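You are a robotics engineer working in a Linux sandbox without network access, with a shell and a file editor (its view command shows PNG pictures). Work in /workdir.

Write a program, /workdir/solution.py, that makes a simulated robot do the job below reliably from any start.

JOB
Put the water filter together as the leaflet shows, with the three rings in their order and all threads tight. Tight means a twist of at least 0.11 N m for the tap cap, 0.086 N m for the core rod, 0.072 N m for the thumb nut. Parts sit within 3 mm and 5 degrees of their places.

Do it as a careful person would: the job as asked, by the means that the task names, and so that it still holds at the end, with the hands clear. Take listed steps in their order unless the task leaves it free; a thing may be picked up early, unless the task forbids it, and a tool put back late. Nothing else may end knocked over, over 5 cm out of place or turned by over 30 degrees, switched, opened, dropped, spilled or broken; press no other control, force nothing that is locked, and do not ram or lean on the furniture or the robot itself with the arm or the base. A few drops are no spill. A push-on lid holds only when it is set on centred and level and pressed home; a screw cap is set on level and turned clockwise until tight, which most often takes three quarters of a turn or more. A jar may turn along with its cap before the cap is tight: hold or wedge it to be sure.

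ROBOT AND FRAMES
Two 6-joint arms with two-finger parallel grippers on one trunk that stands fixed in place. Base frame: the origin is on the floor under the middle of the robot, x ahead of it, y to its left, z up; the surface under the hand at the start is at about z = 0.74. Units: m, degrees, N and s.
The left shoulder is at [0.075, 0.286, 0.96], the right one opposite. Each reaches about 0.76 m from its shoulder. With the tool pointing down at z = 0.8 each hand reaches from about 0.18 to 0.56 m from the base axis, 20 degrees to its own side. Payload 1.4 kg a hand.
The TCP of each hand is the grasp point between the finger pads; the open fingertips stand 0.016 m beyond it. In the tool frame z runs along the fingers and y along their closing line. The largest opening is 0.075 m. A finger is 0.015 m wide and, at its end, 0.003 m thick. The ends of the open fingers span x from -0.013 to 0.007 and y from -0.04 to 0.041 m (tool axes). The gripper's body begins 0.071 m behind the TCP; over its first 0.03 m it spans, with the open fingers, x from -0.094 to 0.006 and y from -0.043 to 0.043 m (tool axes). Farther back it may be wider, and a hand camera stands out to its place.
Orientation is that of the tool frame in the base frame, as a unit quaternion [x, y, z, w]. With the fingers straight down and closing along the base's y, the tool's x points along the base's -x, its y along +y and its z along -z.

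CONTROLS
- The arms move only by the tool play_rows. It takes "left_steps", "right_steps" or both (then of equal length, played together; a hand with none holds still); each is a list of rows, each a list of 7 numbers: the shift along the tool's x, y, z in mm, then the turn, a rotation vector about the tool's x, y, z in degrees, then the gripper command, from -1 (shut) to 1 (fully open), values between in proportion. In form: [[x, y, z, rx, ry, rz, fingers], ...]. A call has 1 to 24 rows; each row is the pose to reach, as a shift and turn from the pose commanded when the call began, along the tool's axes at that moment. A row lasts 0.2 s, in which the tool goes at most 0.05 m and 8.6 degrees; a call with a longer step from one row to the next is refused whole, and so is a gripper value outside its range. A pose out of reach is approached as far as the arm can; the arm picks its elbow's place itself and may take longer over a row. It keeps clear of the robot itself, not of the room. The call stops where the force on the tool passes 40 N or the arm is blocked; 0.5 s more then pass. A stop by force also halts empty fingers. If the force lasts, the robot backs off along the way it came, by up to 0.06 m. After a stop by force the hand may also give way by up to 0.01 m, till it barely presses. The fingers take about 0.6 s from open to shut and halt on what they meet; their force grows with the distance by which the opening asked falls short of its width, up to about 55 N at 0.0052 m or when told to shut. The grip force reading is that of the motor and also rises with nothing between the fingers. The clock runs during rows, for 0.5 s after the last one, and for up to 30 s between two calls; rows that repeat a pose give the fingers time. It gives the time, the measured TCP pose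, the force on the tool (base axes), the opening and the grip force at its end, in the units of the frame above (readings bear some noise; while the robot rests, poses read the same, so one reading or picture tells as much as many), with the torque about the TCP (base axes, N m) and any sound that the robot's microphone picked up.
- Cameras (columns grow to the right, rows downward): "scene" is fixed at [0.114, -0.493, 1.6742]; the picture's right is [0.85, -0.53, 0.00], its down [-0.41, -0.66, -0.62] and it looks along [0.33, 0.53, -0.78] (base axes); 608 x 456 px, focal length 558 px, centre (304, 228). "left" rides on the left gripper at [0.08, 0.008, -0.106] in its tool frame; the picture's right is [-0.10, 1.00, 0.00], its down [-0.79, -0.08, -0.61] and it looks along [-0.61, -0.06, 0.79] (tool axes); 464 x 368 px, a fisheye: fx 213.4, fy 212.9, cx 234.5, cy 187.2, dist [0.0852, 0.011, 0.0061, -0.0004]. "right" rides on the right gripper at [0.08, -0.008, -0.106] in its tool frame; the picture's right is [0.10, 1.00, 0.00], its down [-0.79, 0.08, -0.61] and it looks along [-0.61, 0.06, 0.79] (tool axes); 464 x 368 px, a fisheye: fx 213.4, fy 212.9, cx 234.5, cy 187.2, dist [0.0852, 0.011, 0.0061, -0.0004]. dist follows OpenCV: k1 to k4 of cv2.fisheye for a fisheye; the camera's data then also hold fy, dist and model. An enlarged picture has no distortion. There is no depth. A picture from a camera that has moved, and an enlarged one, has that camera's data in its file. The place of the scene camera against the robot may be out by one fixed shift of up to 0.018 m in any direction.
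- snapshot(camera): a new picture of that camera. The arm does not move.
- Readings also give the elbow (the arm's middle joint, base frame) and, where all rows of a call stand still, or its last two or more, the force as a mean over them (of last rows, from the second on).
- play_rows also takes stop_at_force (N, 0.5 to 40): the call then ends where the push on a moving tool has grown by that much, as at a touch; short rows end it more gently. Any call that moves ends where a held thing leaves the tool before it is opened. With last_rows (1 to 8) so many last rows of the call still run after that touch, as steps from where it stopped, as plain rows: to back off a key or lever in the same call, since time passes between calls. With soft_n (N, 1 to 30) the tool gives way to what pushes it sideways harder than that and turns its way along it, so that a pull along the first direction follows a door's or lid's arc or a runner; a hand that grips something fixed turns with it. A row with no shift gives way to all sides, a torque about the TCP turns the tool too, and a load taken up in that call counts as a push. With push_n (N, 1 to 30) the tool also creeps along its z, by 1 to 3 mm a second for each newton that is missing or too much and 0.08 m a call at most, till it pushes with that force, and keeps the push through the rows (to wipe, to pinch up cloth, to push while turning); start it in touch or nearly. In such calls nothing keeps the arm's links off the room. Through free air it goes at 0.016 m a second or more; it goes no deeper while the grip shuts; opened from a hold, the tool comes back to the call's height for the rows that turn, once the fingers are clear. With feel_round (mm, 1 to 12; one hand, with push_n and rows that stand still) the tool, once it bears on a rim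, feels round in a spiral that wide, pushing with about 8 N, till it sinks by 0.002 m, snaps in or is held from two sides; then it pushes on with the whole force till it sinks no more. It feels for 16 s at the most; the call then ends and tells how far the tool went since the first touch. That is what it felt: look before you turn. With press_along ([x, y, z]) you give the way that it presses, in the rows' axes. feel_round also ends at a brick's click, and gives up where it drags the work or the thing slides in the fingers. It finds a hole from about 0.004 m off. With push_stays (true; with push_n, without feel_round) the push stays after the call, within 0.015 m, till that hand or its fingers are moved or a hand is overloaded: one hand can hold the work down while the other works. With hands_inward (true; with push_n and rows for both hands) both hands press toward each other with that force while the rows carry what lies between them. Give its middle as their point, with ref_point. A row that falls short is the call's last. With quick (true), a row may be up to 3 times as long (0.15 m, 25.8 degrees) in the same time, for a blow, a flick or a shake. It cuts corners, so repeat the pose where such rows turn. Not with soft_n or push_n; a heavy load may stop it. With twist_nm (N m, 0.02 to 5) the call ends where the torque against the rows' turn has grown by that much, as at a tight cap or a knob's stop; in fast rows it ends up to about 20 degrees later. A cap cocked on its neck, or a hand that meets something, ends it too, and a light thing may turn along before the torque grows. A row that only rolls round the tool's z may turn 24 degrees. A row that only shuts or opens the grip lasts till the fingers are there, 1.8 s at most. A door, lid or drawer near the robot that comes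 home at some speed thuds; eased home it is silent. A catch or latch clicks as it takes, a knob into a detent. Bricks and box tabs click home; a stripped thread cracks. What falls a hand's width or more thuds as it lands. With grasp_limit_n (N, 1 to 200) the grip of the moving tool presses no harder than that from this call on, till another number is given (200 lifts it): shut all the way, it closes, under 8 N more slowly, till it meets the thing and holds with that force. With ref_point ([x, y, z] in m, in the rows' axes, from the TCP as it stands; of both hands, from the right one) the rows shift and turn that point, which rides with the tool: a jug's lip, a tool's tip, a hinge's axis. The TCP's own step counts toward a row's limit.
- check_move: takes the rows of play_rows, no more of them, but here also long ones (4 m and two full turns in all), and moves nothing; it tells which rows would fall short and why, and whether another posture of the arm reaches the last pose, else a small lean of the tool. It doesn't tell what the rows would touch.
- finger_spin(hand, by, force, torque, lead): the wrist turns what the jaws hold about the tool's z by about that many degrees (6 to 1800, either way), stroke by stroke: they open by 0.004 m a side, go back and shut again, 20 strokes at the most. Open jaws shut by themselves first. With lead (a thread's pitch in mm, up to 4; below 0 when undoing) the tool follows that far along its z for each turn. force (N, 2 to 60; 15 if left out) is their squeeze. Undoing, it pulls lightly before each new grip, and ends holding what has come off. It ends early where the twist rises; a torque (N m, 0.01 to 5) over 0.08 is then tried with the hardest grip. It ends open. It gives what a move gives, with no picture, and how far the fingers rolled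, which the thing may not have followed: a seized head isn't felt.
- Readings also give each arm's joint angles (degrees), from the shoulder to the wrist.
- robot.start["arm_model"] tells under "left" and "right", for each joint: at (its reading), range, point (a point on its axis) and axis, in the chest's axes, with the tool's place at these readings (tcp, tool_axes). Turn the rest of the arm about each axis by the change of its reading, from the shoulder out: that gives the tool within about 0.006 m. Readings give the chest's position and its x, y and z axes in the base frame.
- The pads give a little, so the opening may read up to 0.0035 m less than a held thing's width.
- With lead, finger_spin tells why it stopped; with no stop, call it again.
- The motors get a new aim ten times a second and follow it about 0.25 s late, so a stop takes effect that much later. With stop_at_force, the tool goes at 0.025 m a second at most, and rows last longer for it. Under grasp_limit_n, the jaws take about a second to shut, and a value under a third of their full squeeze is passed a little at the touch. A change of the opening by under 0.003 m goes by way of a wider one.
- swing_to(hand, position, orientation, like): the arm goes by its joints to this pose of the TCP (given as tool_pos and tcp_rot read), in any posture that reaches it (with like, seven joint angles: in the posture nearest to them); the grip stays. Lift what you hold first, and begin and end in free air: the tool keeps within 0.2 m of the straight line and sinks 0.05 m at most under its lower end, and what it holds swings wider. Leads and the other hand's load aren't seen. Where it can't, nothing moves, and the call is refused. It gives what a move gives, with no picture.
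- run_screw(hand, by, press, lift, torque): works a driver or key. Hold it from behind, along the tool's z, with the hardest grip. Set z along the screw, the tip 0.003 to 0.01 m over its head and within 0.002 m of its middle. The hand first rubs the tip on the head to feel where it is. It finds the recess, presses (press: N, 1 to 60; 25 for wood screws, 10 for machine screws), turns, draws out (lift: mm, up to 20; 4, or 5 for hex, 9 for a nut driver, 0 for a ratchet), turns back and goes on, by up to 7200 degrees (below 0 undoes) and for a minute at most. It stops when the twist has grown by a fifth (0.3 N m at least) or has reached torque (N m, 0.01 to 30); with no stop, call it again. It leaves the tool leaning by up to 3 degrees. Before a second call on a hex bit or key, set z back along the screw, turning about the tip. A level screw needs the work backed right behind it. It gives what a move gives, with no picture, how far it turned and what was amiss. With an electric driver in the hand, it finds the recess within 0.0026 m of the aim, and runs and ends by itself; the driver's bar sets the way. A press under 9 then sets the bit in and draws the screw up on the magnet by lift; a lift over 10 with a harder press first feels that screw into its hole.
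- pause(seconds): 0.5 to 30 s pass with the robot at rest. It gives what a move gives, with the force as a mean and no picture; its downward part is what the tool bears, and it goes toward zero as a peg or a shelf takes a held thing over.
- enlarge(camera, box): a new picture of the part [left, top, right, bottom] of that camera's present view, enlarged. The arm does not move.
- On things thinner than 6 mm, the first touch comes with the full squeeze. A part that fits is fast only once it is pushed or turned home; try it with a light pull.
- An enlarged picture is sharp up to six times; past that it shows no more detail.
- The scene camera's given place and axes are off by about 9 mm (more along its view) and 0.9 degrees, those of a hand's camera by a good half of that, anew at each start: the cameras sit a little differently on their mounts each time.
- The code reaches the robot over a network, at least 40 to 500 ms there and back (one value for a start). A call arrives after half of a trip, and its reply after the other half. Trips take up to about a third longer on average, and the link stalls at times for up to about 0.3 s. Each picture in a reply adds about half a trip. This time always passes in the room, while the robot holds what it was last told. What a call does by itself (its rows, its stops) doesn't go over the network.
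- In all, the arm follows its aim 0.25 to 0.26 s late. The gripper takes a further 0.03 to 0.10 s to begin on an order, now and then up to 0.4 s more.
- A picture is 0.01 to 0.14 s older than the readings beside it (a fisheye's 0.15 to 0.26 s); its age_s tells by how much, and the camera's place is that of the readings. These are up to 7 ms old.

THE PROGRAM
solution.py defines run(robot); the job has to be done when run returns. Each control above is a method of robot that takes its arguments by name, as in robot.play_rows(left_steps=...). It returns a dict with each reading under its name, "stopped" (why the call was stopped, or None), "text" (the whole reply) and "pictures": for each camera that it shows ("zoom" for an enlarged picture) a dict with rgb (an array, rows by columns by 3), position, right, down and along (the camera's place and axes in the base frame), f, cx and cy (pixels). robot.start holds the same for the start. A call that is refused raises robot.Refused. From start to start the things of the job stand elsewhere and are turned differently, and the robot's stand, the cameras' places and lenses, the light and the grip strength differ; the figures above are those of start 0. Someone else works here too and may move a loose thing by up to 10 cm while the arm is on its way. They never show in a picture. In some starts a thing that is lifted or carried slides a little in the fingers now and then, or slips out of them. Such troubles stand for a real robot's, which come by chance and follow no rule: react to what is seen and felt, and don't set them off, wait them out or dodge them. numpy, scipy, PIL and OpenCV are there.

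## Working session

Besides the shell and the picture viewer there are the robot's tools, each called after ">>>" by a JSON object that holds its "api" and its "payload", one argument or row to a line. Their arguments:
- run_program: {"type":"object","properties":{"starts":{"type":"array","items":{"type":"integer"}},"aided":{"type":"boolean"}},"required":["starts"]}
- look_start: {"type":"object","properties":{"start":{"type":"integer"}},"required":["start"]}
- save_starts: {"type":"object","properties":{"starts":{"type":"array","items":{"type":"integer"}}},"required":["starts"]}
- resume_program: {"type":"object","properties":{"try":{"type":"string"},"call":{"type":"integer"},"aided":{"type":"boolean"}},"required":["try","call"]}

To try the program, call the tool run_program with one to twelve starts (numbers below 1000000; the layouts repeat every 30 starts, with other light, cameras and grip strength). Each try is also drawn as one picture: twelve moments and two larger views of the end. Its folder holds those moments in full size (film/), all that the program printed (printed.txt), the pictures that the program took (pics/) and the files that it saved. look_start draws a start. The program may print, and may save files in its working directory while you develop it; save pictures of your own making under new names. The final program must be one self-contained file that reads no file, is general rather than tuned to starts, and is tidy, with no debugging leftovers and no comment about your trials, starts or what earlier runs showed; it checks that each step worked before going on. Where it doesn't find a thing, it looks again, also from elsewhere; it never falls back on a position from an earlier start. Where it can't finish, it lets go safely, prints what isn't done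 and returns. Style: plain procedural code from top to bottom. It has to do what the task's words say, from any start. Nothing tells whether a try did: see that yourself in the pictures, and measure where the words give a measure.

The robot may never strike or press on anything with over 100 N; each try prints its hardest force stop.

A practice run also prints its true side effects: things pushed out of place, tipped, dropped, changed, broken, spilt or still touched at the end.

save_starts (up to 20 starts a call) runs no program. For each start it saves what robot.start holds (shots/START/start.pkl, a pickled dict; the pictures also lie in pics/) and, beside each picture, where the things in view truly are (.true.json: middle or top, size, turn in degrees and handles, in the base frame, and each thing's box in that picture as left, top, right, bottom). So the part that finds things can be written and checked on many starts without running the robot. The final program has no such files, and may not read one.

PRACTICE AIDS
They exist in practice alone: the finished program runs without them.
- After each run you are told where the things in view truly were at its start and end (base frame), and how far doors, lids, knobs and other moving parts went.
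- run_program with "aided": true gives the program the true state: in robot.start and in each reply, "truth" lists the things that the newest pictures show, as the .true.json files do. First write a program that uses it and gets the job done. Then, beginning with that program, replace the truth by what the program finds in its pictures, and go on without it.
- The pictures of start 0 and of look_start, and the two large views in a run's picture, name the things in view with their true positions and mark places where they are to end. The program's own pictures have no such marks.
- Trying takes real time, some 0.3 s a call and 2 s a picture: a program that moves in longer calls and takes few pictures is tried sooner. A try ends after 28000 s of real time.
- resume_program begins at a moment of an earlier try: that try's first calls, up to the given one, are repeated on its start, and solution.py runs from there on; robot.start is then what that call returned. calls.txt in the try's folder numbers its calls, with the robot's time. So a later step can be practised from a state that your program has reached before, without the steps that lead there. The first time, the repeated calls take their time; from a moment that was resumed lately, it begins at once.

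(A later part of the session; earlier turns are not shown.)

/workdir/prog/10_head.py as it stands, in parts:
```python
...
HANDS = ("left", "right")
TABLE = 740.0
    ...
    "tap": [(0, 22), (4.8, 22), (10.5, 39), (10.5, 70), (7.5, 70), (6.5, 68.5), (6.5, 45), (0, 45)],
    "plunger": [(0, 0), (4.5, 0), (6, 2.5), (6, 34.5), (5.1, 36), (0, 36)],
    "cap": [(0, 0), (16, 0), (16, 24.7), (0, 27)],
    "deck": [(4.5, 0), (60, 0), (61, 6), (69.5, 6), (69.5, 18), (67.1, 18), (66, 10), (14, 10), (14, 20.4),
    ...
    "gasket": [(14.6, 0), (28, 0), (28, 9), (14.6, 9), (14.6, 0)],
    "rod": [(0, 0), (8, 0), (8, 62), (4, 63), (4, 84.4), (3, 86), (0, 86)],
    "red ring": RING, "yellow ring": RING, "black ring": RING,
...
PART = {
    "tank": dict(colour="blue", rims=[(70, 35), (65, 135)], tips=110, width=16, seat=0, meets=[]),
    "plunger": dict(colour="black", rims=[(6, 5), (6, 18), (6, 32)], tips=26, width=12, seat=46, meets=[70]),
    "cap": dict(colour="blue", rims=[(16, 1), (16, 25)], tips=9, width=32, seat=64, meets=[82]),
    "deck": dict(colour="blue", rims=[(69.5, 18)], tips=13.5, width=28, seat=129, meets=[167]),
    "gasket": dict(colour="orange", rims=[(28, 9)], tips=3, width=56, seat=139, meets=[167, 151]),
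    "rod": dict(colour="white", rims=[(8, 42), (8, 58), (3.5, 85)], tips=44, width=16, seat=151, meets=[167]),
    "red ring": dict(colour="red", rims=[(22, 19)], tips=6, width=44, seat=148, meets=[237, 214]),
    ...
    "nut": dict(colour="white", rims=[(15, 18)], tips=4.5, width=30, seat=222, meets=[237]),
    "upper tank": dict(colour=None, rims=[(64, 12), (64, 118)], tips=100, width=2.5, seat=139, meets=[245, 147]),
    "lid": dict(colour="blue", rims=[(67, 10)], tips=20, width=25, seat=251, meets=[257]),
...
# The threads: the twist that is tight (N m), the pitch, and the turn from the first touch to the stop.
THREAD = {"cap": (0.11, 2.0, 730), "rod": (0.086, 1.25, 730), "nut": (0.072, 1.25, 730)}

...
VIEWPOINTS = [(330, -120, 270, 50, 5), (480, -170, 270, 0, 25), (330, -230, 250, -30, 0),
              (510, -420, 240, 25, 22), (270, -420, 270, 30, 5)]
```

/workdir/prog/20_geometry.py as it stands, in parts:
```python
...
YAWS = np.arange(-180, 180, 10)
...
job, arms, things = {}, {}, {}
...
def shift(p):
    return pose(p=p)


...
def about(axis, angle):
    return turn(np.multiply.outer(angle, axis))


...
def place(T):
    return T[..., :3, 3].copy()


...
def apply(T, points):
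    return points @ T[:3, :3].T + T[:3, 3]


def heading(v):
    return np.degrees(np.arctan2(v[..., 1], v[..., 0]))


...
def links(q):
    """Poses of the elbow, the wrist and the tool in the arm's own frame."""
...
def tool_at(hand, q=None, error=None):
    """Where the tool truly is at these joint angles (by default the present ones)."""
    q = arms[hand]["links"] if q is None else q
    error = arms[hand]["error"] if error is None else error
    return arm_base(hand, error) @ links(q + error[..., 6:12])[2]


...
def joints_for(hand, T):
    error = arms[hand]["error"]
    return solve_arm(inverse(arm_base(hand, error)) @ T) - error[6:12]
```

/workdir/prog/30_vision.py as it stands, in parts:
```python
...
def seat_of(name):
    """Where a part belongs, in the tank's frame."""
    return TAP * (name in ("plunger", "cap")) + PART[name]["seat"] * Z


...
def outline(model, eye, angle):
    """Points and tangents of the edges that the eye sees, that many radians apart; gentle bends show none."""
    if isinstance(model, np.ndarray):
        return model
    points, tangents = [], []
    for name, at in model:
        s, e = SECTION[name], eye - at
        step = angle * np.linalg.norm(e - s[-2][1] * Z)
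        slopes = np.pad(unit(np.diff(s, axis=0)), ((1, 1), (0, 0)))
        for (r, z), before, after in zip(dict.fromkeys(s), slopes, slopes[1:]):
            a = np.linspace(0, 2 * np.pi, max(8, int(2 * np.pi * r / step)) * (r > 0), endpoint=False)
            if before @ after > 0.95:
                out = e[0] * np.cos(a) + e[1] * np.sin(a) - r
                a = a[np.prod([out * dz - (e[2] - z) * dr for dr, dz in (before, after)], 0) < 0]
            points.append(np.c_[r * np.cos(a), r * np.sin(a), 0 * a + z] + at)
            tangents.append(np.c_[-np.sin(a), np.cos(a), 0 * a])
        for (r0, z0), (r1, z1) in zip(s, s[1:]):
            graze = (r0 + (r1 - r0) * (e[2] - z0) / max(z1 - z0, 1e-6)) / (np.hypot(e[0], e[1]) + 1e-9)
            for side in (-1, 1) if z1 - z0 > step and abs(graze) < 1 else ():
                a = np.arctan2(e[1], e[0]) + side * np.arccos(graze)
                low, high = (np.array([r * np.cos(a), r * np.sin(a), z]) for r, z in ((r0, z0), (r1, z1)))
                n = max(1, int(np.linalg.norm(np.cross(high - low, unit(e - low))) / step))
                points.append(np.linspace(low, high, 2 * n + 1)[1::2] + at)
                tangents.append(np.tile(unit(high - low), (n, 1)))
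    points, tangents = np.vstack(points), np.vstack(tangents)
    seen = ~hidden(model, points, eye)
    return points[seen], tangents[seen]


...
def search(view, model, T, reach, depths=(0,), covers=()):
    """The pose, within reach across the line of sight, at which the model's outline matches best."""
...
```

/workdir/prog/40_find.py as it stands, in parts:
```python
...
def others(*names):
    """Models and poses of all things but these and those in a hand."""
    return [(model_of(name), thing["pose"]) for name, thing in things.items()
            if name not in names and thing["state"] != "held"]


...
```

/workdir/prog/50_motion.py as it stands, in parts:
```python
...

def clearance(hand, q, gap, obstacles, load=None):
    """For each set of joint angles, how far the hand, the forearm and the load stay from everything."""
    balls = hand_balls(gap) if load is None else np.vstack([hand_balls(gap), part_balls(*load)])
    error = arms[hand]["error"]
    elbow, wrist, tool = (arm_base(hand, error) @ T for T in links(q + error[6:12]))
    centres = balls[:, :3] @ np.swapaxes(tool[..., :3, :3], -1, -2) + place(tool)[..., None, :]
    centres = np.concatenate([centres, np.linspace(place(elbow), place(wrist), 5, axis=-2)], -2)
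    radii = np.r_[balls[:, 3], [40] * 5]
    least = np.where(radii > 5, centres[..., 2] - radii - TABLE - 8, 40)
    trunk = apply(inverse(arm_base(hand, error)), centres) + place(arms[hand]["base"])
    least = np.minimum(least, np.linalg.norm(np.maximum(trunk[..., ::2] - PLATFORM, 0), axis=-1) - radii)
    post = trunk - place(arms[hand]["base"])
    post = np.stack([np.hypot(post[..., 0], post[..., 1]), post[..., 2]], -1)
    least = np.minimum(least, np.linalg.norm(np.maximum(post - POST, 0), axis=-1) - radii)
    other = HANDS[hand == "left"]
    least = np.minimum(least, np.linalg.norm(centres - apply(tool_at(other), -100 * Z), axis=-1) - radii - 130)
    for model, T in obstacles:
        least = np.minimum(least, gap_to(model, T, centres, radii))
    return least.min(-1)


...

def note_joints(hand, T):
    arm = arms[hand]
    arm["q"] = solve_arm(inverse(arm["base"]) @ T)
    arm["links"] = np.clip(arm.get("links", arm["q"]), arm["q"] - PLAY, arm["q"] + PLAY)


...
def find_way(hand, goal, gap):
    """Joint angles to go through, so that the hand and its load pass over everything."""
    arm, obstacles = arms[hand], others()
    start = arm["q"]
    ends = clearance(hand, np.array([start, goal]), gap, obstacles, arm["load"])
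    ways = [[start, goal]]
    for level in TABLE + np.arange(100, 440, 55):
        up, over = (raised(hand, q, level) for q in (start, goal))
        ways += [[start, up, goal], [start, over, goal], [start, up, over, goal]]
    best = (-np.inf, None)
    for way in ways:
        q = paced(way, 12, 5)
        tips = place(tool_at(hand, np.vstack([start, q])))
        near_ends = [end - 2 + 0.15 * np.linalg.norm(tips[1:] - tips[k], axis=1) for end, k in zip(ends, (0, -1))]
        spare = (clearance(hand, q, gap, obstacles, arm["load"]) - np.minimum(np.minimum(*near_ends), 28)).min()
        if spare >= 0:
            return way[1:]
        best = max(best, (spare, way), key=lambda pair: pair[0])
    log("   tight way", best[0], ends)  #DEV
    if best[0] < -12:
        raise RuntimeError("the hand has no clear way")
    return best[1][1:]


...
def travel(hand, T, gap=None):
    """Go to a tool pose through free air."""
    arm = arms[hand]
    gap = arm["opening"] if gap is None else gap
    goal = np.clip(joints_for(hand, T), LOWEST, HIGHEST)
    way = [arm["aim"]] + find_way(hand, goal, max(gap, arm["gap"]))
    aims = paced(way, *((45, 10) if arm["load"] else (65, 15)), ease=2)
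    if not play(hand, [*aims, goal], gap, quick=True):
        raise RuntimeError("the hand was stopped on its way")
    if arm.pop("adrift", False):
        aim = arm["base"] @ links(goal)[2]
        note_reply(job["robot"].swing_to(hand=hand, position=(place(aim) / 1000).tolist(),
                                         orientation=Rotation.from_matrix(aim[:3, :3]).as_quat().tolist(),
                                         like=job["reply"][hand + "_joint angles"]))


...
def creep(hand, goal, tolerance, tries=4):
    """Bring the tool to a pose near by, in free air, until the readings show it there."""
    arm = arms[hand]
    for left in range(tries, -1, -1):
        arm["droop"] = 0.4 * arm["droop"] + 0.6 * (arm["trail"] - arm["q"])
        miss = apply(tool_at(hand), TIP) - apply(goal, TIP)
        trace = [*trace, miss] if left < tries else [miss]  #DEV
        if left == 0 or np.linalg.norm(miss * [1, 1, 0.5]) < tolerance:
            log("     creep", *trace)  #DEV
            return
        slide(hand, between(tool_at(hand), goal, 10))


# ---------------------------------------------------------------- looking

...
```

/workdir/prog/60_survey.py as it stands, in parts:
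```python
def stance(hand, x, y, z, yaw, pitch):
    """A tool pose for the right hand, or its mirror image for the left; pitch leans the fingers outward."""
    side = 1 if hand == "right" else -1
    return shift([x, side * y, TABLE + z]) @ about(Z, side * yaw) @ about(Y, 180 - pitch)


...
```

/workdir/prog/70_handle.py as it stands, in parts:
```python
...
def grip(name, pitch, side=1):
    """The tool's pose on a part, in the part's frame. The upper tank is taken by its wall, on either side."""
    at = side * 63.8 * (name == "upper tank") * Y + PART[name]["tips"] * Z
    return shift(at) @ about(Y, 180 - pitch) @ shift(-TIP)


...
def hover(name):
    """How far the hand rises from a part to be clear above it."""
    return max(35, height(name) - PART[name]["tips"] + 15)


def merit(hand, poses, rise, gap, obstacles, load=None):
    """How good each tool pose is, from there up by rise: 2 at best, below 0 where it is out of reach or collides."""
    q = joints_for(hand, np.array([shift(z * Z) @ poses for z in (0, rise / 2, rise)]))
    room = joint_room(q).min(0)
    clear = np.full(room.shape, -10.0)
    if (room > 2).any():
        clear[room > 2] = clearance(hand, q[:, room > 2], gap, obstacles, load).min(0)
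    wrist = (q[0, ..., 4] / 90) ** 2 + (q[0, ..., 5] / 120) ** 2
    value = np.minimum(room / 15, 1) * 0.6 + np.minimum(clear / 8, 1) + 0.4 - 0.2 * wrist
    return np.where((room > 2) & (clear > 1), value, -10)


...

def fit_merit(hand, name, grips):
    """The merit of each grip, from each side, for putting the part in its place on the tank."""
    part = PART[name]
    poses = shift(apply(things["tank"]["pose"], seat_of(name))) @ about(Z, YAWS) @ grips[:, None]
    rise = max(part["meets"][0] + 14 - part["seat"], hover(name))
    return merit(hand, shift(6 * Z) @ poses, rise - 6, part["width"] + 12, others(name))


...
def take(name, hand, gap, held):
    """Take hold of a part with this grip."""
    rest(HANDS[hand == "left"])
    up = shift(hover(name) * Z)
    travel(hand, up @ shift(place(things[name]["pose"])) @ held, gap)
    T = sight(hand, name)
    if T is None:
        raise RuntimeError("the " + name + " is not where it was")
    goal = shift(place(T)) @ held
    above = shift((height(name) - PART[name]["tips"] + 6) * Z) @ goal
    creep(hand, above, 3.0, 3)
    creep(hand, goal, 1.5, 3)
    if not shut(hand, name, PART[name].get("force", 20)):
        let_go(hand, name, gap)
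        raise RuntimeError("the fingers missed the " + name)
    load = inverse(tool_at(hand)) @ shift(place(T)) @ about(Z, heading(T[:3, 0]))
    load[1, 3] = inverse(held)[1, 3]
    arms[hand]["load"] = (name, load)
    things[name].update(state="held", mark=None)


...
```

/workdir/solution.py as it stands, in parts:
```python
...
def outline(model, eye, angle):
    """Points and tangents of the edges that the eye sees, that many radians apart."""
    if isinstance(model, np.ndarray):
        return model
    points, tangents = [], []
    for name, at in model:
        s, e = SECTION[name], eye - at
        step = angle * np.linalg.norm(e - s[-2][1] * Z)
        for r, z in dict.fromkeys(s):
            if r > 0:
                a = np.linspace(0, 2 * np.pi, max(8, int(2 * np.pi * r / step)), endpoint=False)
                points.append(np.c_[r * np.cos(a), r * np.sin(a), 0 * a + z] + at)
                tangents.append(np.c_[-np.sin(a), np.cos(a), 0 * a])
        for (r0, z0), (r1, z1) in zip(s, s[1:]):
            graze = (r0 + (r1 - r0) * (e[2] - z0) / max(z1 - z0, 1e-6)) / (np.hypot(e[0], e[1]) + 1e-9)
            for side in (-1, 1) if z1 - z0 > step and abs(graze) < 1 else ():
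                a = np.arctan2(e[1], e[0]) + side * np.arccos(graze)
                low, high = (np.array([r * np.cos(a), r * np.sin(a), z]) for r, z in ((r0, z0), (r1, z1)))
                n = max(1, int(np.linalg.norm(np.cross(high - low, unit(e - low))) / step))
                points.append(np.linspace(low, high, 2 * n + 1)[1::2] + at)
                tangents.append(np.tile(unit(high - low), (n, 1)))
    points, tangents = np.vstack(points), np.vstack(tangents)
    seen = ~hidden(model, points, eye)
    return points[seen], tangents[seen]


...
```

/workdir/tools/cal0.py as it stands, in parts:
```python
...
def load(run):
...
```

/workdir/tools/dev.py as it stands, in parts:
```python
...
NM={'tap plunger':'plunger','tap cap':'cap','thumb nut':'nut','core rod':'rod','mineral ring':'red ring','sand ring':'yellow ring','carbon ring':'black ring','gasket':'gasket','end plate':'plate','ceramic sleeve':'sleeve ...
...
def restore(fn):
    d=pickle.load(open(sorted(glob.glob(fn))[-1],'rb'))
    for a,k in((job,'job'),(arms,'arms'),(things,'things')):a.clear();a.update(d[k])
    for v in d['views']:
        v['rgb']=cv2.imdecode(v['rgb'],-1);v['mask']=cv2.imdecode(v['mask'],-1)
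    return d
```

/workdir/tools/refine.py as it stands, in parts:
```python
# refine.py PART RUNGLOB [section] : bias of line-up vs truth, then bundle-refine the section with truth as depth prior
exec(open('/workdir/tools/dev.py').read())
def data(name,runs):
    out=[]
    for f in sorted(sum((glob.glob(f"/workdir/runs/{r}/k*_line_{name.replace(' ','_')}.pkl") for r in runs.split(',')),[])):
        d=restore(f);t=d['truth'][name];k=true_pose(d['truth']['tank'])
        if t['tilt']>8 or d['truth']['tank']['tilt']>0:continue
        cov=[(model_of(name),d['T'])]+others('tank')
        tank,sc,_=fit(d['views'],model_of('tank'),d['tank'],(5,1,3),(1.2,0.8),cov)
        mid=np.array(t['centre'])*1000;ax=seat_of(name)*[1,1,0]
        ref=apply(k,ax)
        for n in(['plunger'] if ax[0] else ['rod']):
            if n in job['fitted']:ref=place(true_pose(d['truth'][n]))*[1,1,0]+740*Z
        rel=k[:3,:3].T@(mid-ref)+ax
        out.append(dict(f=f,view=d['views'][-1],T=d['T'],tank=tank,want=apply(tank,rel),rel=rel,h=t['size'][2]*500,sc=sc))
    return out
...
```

```bash
cd /workdir && python - <<'EOF'
s=open('prog/30_vision.py').read()
a=s.index("        slopes = np.pad(");b=s.index("        for (r0, z0), (r1, z1) in zip(s, s[1:]):\n            graze")
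s=s[:a]+'''        for r, z in dict.fromkeys(s):
            if r > 0:
                a = np.linspace(0, 2 * np.pi, max(8, int(2 * np.pi * r / step)), endpoint=False)
                points.append(np.c_[r * np.cos(a), r * np.sin(a), 0 * a + z] + at)
                tangents.append(np.c_[-np.sin(a), np.cos(a), 0 * a])
'''+s[b:]
s=s.replace("; gentle bends show none.",".")
open('prog/30_vision.py','w').write(s)
EOF
cat > tools/moved.py <<'EOF'
# moved.py RUNGLOB : things that changed place without being handled
exec(open('/workdir/tools/dev.py').read())
for r in sorted(glob.glob('/workdir/runs/'+sys.argv[1])):
    last={};s=int(r.split('start')[1])%30
    for f in glob.glob(f'/workdir/shots/{s}/pics/*.true.json'):
        j=json.load(open(f));j=j if isinstance(j,list) else j.get('things',j)
        for t in j:
            if t['name'] in NM:last[NM[t['name']]]=np.array(t['centre'])*1000
    touched=set()
    for f in sorted(glob.glob(r+'/k*.pkl')):
        d=pickle.load(open(f,'rb'))
        for n,t in d['truth'].items():
            p=np.array(t['centre'])*1000
            if n in last and n not in touched and np.linalg.norm(p-last[n])>12:print(r[14:],os.path.basename(f),n,last[n],p-last[n],t['tilt'])
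            last[n]=p
        if '_sight_' in f:touched.add(f.split('_sight_')[1][:-4].replace('_',' '))
EOF
python tools/moved.py '00[89]*'; python tools/moved.py '01[45]*'
```

```text
009_start12 k0055_touched.pkl yellow ring [275.  57. 750.] [ 26. -46.   0.] 0
009_start12 k0069_carried.pkl yellow ring [301.  11. 750.] [-48. -20.   0.] 0
009_start17 k0073_carried.pkl sleeve [ 307. -121.  772.] [-40. -15.   0.] 0
015_start1 k0171_stroke_cap.pkl deck [310. 168. 755.] [ 9. 29.  0.] 0
015_start1 k0171_stroke_cap.pkl plate [282. 291. 748.] [ 9. 28.  0.] 0
015_start1 k0171_stroke_cap.pkl upper tank [472. 322. 803.] [ 8. 28.  0.] 0
015_start1 k0171_stroke_cap.pkl lid [460. 168. 762.] [ 9. 29.  0.] 0
015_start1 k0188_crash.pkl deck [319. 197. 755.] [10. 26.  0.] 0
015_start1 k0188_crash.pkl plate [291. 319. 748.] [ 8. 26.  0.] 0
015_start1 k0188_crash.pkl upper tank [480. 350. 803.] [ 8. 30.  0.] 0
015_start1 k0188_crash.pkl lid [469. 197. 762.] [10. 29.  0.] 0
015_start13 k0105_stroke_cap.pkl gasket [ 413. -437.  744.] [ 18. -86.   0.] 0
015_start13 k0105_stroke_cap.pkl red ring [ 331. -233.  754.] [ -17. -141.    0.] 0
015_start13 k0105_stroke_cap.pkl sleeve [ 415. -188.  776.] [ -34. -118.    0.] 0
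015_start13 k0105_stroke_cap.pkl rod [ 535. -333.  787.] [  3. -78.   0.] 0
015_start13 k0105_stroke_cap.pkl nut [ 477. -272.  754.] [-13. -97.   0.] 0
015_start13 k0113_crash.pkl gasket [ 431. -523.  744.] [  9. -16.   0.] 0
015_start13 k0113_crash.pkl red ring [ 314. -374.  754.] [ 12. -17.   0.] 0
015_start13 k0113_crash.pkl sleeve [ 381. -306.  776.] [ 10. -15.   0.] 0
015_start13 k0113_crash.pkl rod [ 538. -411.  787.] [14. -8.  0.] 0
015_start13 k0113_crash.pkl nut [ 464. -369.  754.] [ 13. -11.   0.] 0
```

```bash
cd /workdir && cat > tmp/a.py <<'EOF'
exec(open('/workdir/tools/dev.py').read())
for r in ('015_start18','015_start13','015_start10','015_start1','015_start2'):
    D=[]
    for f in sorted(glob.glob(f'runs/{r}/k*_in_*.pkl')+sorted(glob.glob(f'runs/{r}/k*_line_*.pkl'))[::2]):
        d=pickle.load(open(f,'rb'))
        if d['arms']['right']['load']:D.append(d['arms']['right']['droop']*np.ones(6))
    print(r,len(D),np.mean(D,0),np.std(D,0))
EOF
python tmp/a.py
```

```text
015_start18 9 [-0.07 -0.05 -0.06 -0.19  0.02 -0.07] [0.18 0.28 0.18 0.23 0.16 0.12]
015_start13 4 [-0.08  0.   -0.08 -0.05  0.06 -0.08] [0.05 0.14 0.05 0.15 0.12 0.05]
015_start10 4 [ 0.   -0.02  0.09 -0.15  0.07  0.02] [0.08 0.18 0.07 0.21 0.1  0.14]
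015_start1 4 [-0.1   0.18 -0.08 -0.25 -0.   -0.06] [0.11 0.07 0.14 0.19 0.15 0.18]
015_start2 3 [-0.08  0.16 -0.28 -0.01  0.01 -0.1 ] [0.06 0.19 0.13 0.06 0.11 0.06]
```

```bash
cd /workdir && python - <<'EOF'
def sub(f,*pairs):
    s=open('prog/'+f).read()
    for a,b in pairs:
        assert s.count(a)==1,(f,a,s.count(a));s=s.replace(a,b)
    open('prog/'+f,'w').write(s)
open('tools/sub.py','w').write('''def sub(f,*pairs):
    s=open('/workdir/prog/'+f).read()
    for a,b in pairs:
        assert s.count(a)==1,(f,a,s.count(a));s=s.replace(a,b)
    open('/workdir/prog/'+f,'w').write(s)
def redef(f,name,text):
    import re
    s=open('/workdir/prog/'+f).read();a=s.index('def '+name+'(');m=re.search(r'\\n\\n\\n(?=\\S)',s[a:]);b=a+m.start() if m else len(s.rstrip('\\n'))
    s=s[:a]+text.strip('\\n')+s[b:] if text else s[:a]+s[b+3:]
    open('/workdir/prog/'+f,'w').write(s.rstrip('\\n')+'\\n')
''')
exec(open('tools/sub.py').read())
sub('10_head.py',
 ('[(0, 0), (4.5, 0), (6, 2.5), (6, 34.5), (5.1, 36), (0, 36)]','[(0, 0), (3.7, 0), (6, 3.1), (6, 34.7), (5.2, 36), (0, 36)]'),
 ('[(0, 0), (16, 0), (16, 24.7), (0, 27)]','[(0, 0), (16.13, 0), (15.72, 25.35), (0, 27)]'),
 ('[(0, 0), (8, 0), (8, 62), (4, 63), (4, 84.4), (3, 86), (0, 86)]','[(0, 0), (8, 0), (8, 62.2), (7, 63.1), (3.9, 63.1), (3.7, 84.6), (3.05, 86), (0, 86)]'),
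 ('tips=9, width=32, seat=64, meets=[82])','tips=14, width=32, seat=64, meets=[82, 70])'),
 ('seat=151, meets=[167])','seat=151, meets=[167], force=45)'),
 ('meets=[245, 147])','meets=[245, 147], force=45)'),
 ('THREAD = {"cap": (0.11, 2.0, 730), "rod": (0.086, 1.25, 730), "nut": (0.072, 1.25, 730)}','THREAD = {"cap": (0.11, 2.0, 720), "rod": (0.086, 1.25, 2160), "nut": (0.072, 1.25, 2160)}'))
sub('50_motion.py',
 ('def clearance(hand, q, gap, obstacles, load=None):\n    """For each set of joint angles, how far the hand, the forearm and the load stay from everything."""',
  'def clearance(hand, q, gap, obstacles, other_tool, load=None):\n    """For each set of joint angles, how far the hand, the forearm and the load stay from everything."""'),
 ('    other = HANDS[hand == "left"]\n',''),('apply(tool_at(other), -100 * Z)','apply(other_tool, -100 * Z)'),
 ('    arm, obstacles = arms[hand], others()\n    start = arm["q"]\n    ends = clearance(hand, np.array([start, goal]), gap, obstacles, arm["load"])',
  '    start, scene = arms[hand]["q"], (gap, others(), tool_at(other_hand(hand)), arms[hand]["load"])\n    ends = clearance(hand, np.array([start, goal]), *scene)'),
 ('clearance(hand, q, gap, obstacles, arm["load"])','clearance(hand, q, *scene)'),
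 ('def note_joints(','def other_hand(hand):\n    return HANDS[hand == "left"]\n\n\ndef note_joints('),
 ('''    if arm.pop("adrift", False):
        aim = arm["base"] @ links(goal)[2]
''','''    arm["droop"] = 0
    renew_aim(hand)


def renew_aim(hand):
    """After a stop the robot's aim is not known exactly; give it anew."""
    arm = arms[hand]
    if arm.pop("adrift", False):
        aim = arm["base"] @ links(arm["aim"])[2]
'''),
 ('arm["droop"] = 0.4 * arm["droop"] + 0.6 * (arm["trail"] - arm["q"])','arm["droop"] = np.clip(0.4 * arm["droop"] + 0.6 * (arm["trail"] - arm["q"]), -0.7, 0.7)'))
sub('70_handle.py',
 ('clearance(hand, q[:, room > 2], gap, obstacles, load).min(0)','clearance(hand, q[:, room > 2], gap, obstacles, home(other_hand(hand))).min(0)'),
 ('def merit(hand, poses, rise, gap, obstacles, load=None):','def merit(hand, poses, rise, gap, obstacles, margin=1):'),
 ('(room > 2) & (clear > 1), value','(room > 2) & (clear > margin), value'),
 ('rest(HANDS[hand == "left"])','rest(other_hand(hand))'))
redef('60_survey.py','rest','''
def home(hand):
    return stance(hand, *VIEWPOINTS[-1])


def rest(hand):
    """Take this hand out of the other one's way."""
    if np.linalg.norm(place(tool_at(hand)) - place(home(hand))) > 40:
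        travel(hand, home(hand))
''')
redef('70_handle.py','fit_merit','''
def swing_room(hand, name, grips):
    """For each grip and side, how far the hand can turn round the part on its thread: clockwise and back."""
    poses = shift(apply(things["tank"]["pose"], seat_of(name) + 3 * Z)) @ about(Z, YAWS) @ grips[:, None]
    free = merit(hand, poses, 4, PART[name]["width"] + 12, others(name), margin=6.5) > 0
    return np.array([np.cumprod([np.roll(free, way * k, 1) for k in range(1, 10)], 0).sum(0) for way in (1, -1)]) * 10


def fit_merit(hand, name, grips):
    """The merit of each grip, from each side, for putting the part in its place on the tank."""
    part = PART[name]
    poses = shift(apply(things["tank"]["pose"], seat_of(name))) @ about(Z, YAWS) @ grips[:, None]
    rise = max(part["meets"][0] + 14 - part["seat"], hover(name))
    value = merit(hand, shift(6 * Z) @ poses, rise - 6, part["width"] + 12, others(name))
    return value - (90 - swing_room(hand, name, grips).min(0)) / 40 if name in THREAD else value
''')
EOF
cat > tmp/a.py <<'EOF'
exec(open('/workdir/tools/dev.py').read())
d=restore('runs/015_start18/k*_carried.pkl')
for n in list(things):
    if n!='tank':del things[n]
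at=np.array([350,-30,TABLE]);things['tank']['pose']=shift(at)@about(Z,heading(place(arms['right']['base'])-at));job['fitted']=['plunger']
for tips in(12,14,16):
  PART['cap']['tips']=tips
  for p in(21,28,32,35,41):
    poses=things['tank']['pose']@shift(seat_of('cap')+3*Z)@about(Z,180+np.arange(0,100,10))@grip('cap',p)
    print(tips,p,clearance('right',joints_for('right',poses),44,others(),home('left')).round())
EOF
python tmp/a.py; cat tools/t_plan.py
```

```text
12 21 [ 9.  4.  0. -1. -1. -1. -0.  3.  4.  4.]
12 28 [15. 12.  8.  5.  4.  4.  4.  6.  6.  4.]
12 32 [14. 14. 13. 10.  8.  7.  7.  7.  7.  4.]
12 35 [ 9. 12. 14. 13. 10.  9.  8.  9.  7.  5.]
12 41 [-7. -4. 14. 14. 14. 13. 11. 11.  9.  5.]
14 21 [10.  5.  2.  1.  1.  1.  2.  4.  6.  4.]
14 28 [16. 13.  9.  7.  6.  5.  5.  6.  7.  5.]
14 32 [15. 15. 14. 11.  8.  7.  7.  8.  7.  5.]
14 35 [11. 13. 15. 14. 11.  9.  8.  9.  8.  5.]
14 41 [-5. -2. 15. 15. 15. 13. 11. 11.  9.  6.]
16 21 [11.  7.  4.  2.  1.  1.  3.  4.  6.  5.]
16 28 [16. 15. 11.  8.  6.  5.  5.  7.  7.  6.]
16 32 [16. 16. 15. 11.  8.  7.  7.  8.  8.  7.]
16 35 [13. 15. 16. 14. 11.  9.  8.  9.  9.  7.]
16 41 [-3. -0. 16. 16. 15. 13. 11. 11. 10.  7.]
# planner check on the true layouts, without motion
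from dev import *
import dev
restore('runs/009_start12/k*mapped.pkl')
def layout(s):
    TT={}
    for f in glob.glob(f'shots/{s}/pics/*.true.json'):
        for t in json.load(open(f))['things']:TT[t['name']]=t
    things.clear();job['fitted']=[]
    for n,t in TT.items():
        if n in NM:things[NM[n]]=dict(pose=true_pose(t),state='loose',mark=None)
    g=table_grid(4);bare=np.ones(g.shape[:2],np.uint8)
    TT.setdefault('grey tray',dict(centre=[.48,-.156,0],size=[.25,.3]))
    for n in('green tray','grey tray'):
        c=np.array(TT[n]['centre'])*1000;z=np.array(TT[n]['size'])*500
        bare[(abs(g[...,0]-c[0])<z[1]+2)&(abs(g[...,1]-c[1])<z[0]+2)]=0
    k=place(things['tank']['pose']);bare[(g[...,0]>k[0]+170)&(abs(g[...,1]-k[1])<210)]=0;bare[g[...,0]<185]=0;bare[abs(g[...,1])>620]=0
    job["ground"] = 4 * (cv2.distanceTransform(bare, cv2.DIST_L2, 5) - cv2.distanceTransform(1 - bare, cv2.DIST_L2, 5))
if __name__=='__main__':
  for s in map(int,sys.argv[1:]):
    layout(s);L=[];dev.log=lambda *a:L.append(a);t=time.time()
    site=choose_site();bl=list(dict.fromkeys(in_the_way(site)+hemmed_in(site)));print(s,place(site)[:2],round(time.time()-t,1),end=' ')
    def parked(n,ko):
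        P={h:free_spot(n,h,ko) for h in HANDS};v,h,*_=choose_grip(n,lambda h,_,g:pick_merit(h,n,P[h],g,PART[n]['width']+14));things[n]['pose']=P[h];print('PARK',n,h[0],round(v,1),place(P[h])[:2],end=' ')
    for n in bl:parked(n,tank_way(site))
    def stop(*a):raise StopIteration
    dev.take=stop
    try:carry_tank(site)
    except StopIteration:print('tank',round(L[-1][1],1),L[-1][2][0],*L[-1][4:],end='; ')
    except RuntimeError as e:print(e)
    things['tank']['pose']=site
    for n in list(PART)[1:]:
        v,h,gap,g=choose_grip(n,fit_merit)
        if v<2.5:parked(n,[]);v,h,gap,g=choose_grip(n,fit_merit)
        if v<3.9:print(n,h[0],round(v,1),*L[-1][-4:-2],end='; ')
        if n in THREAD:
            g=about(Z,YAWS[fit_merit(h,n,g[None])[0].argmax()])@g;e=stroke_ends(h,n,shift(apply(site,seat_of(n)))@g)
            if e[1]-e[0]<125:print(n,'stroke',*e,end='; ')
        job['fitted'].append(n);del things[n]
    print()
```

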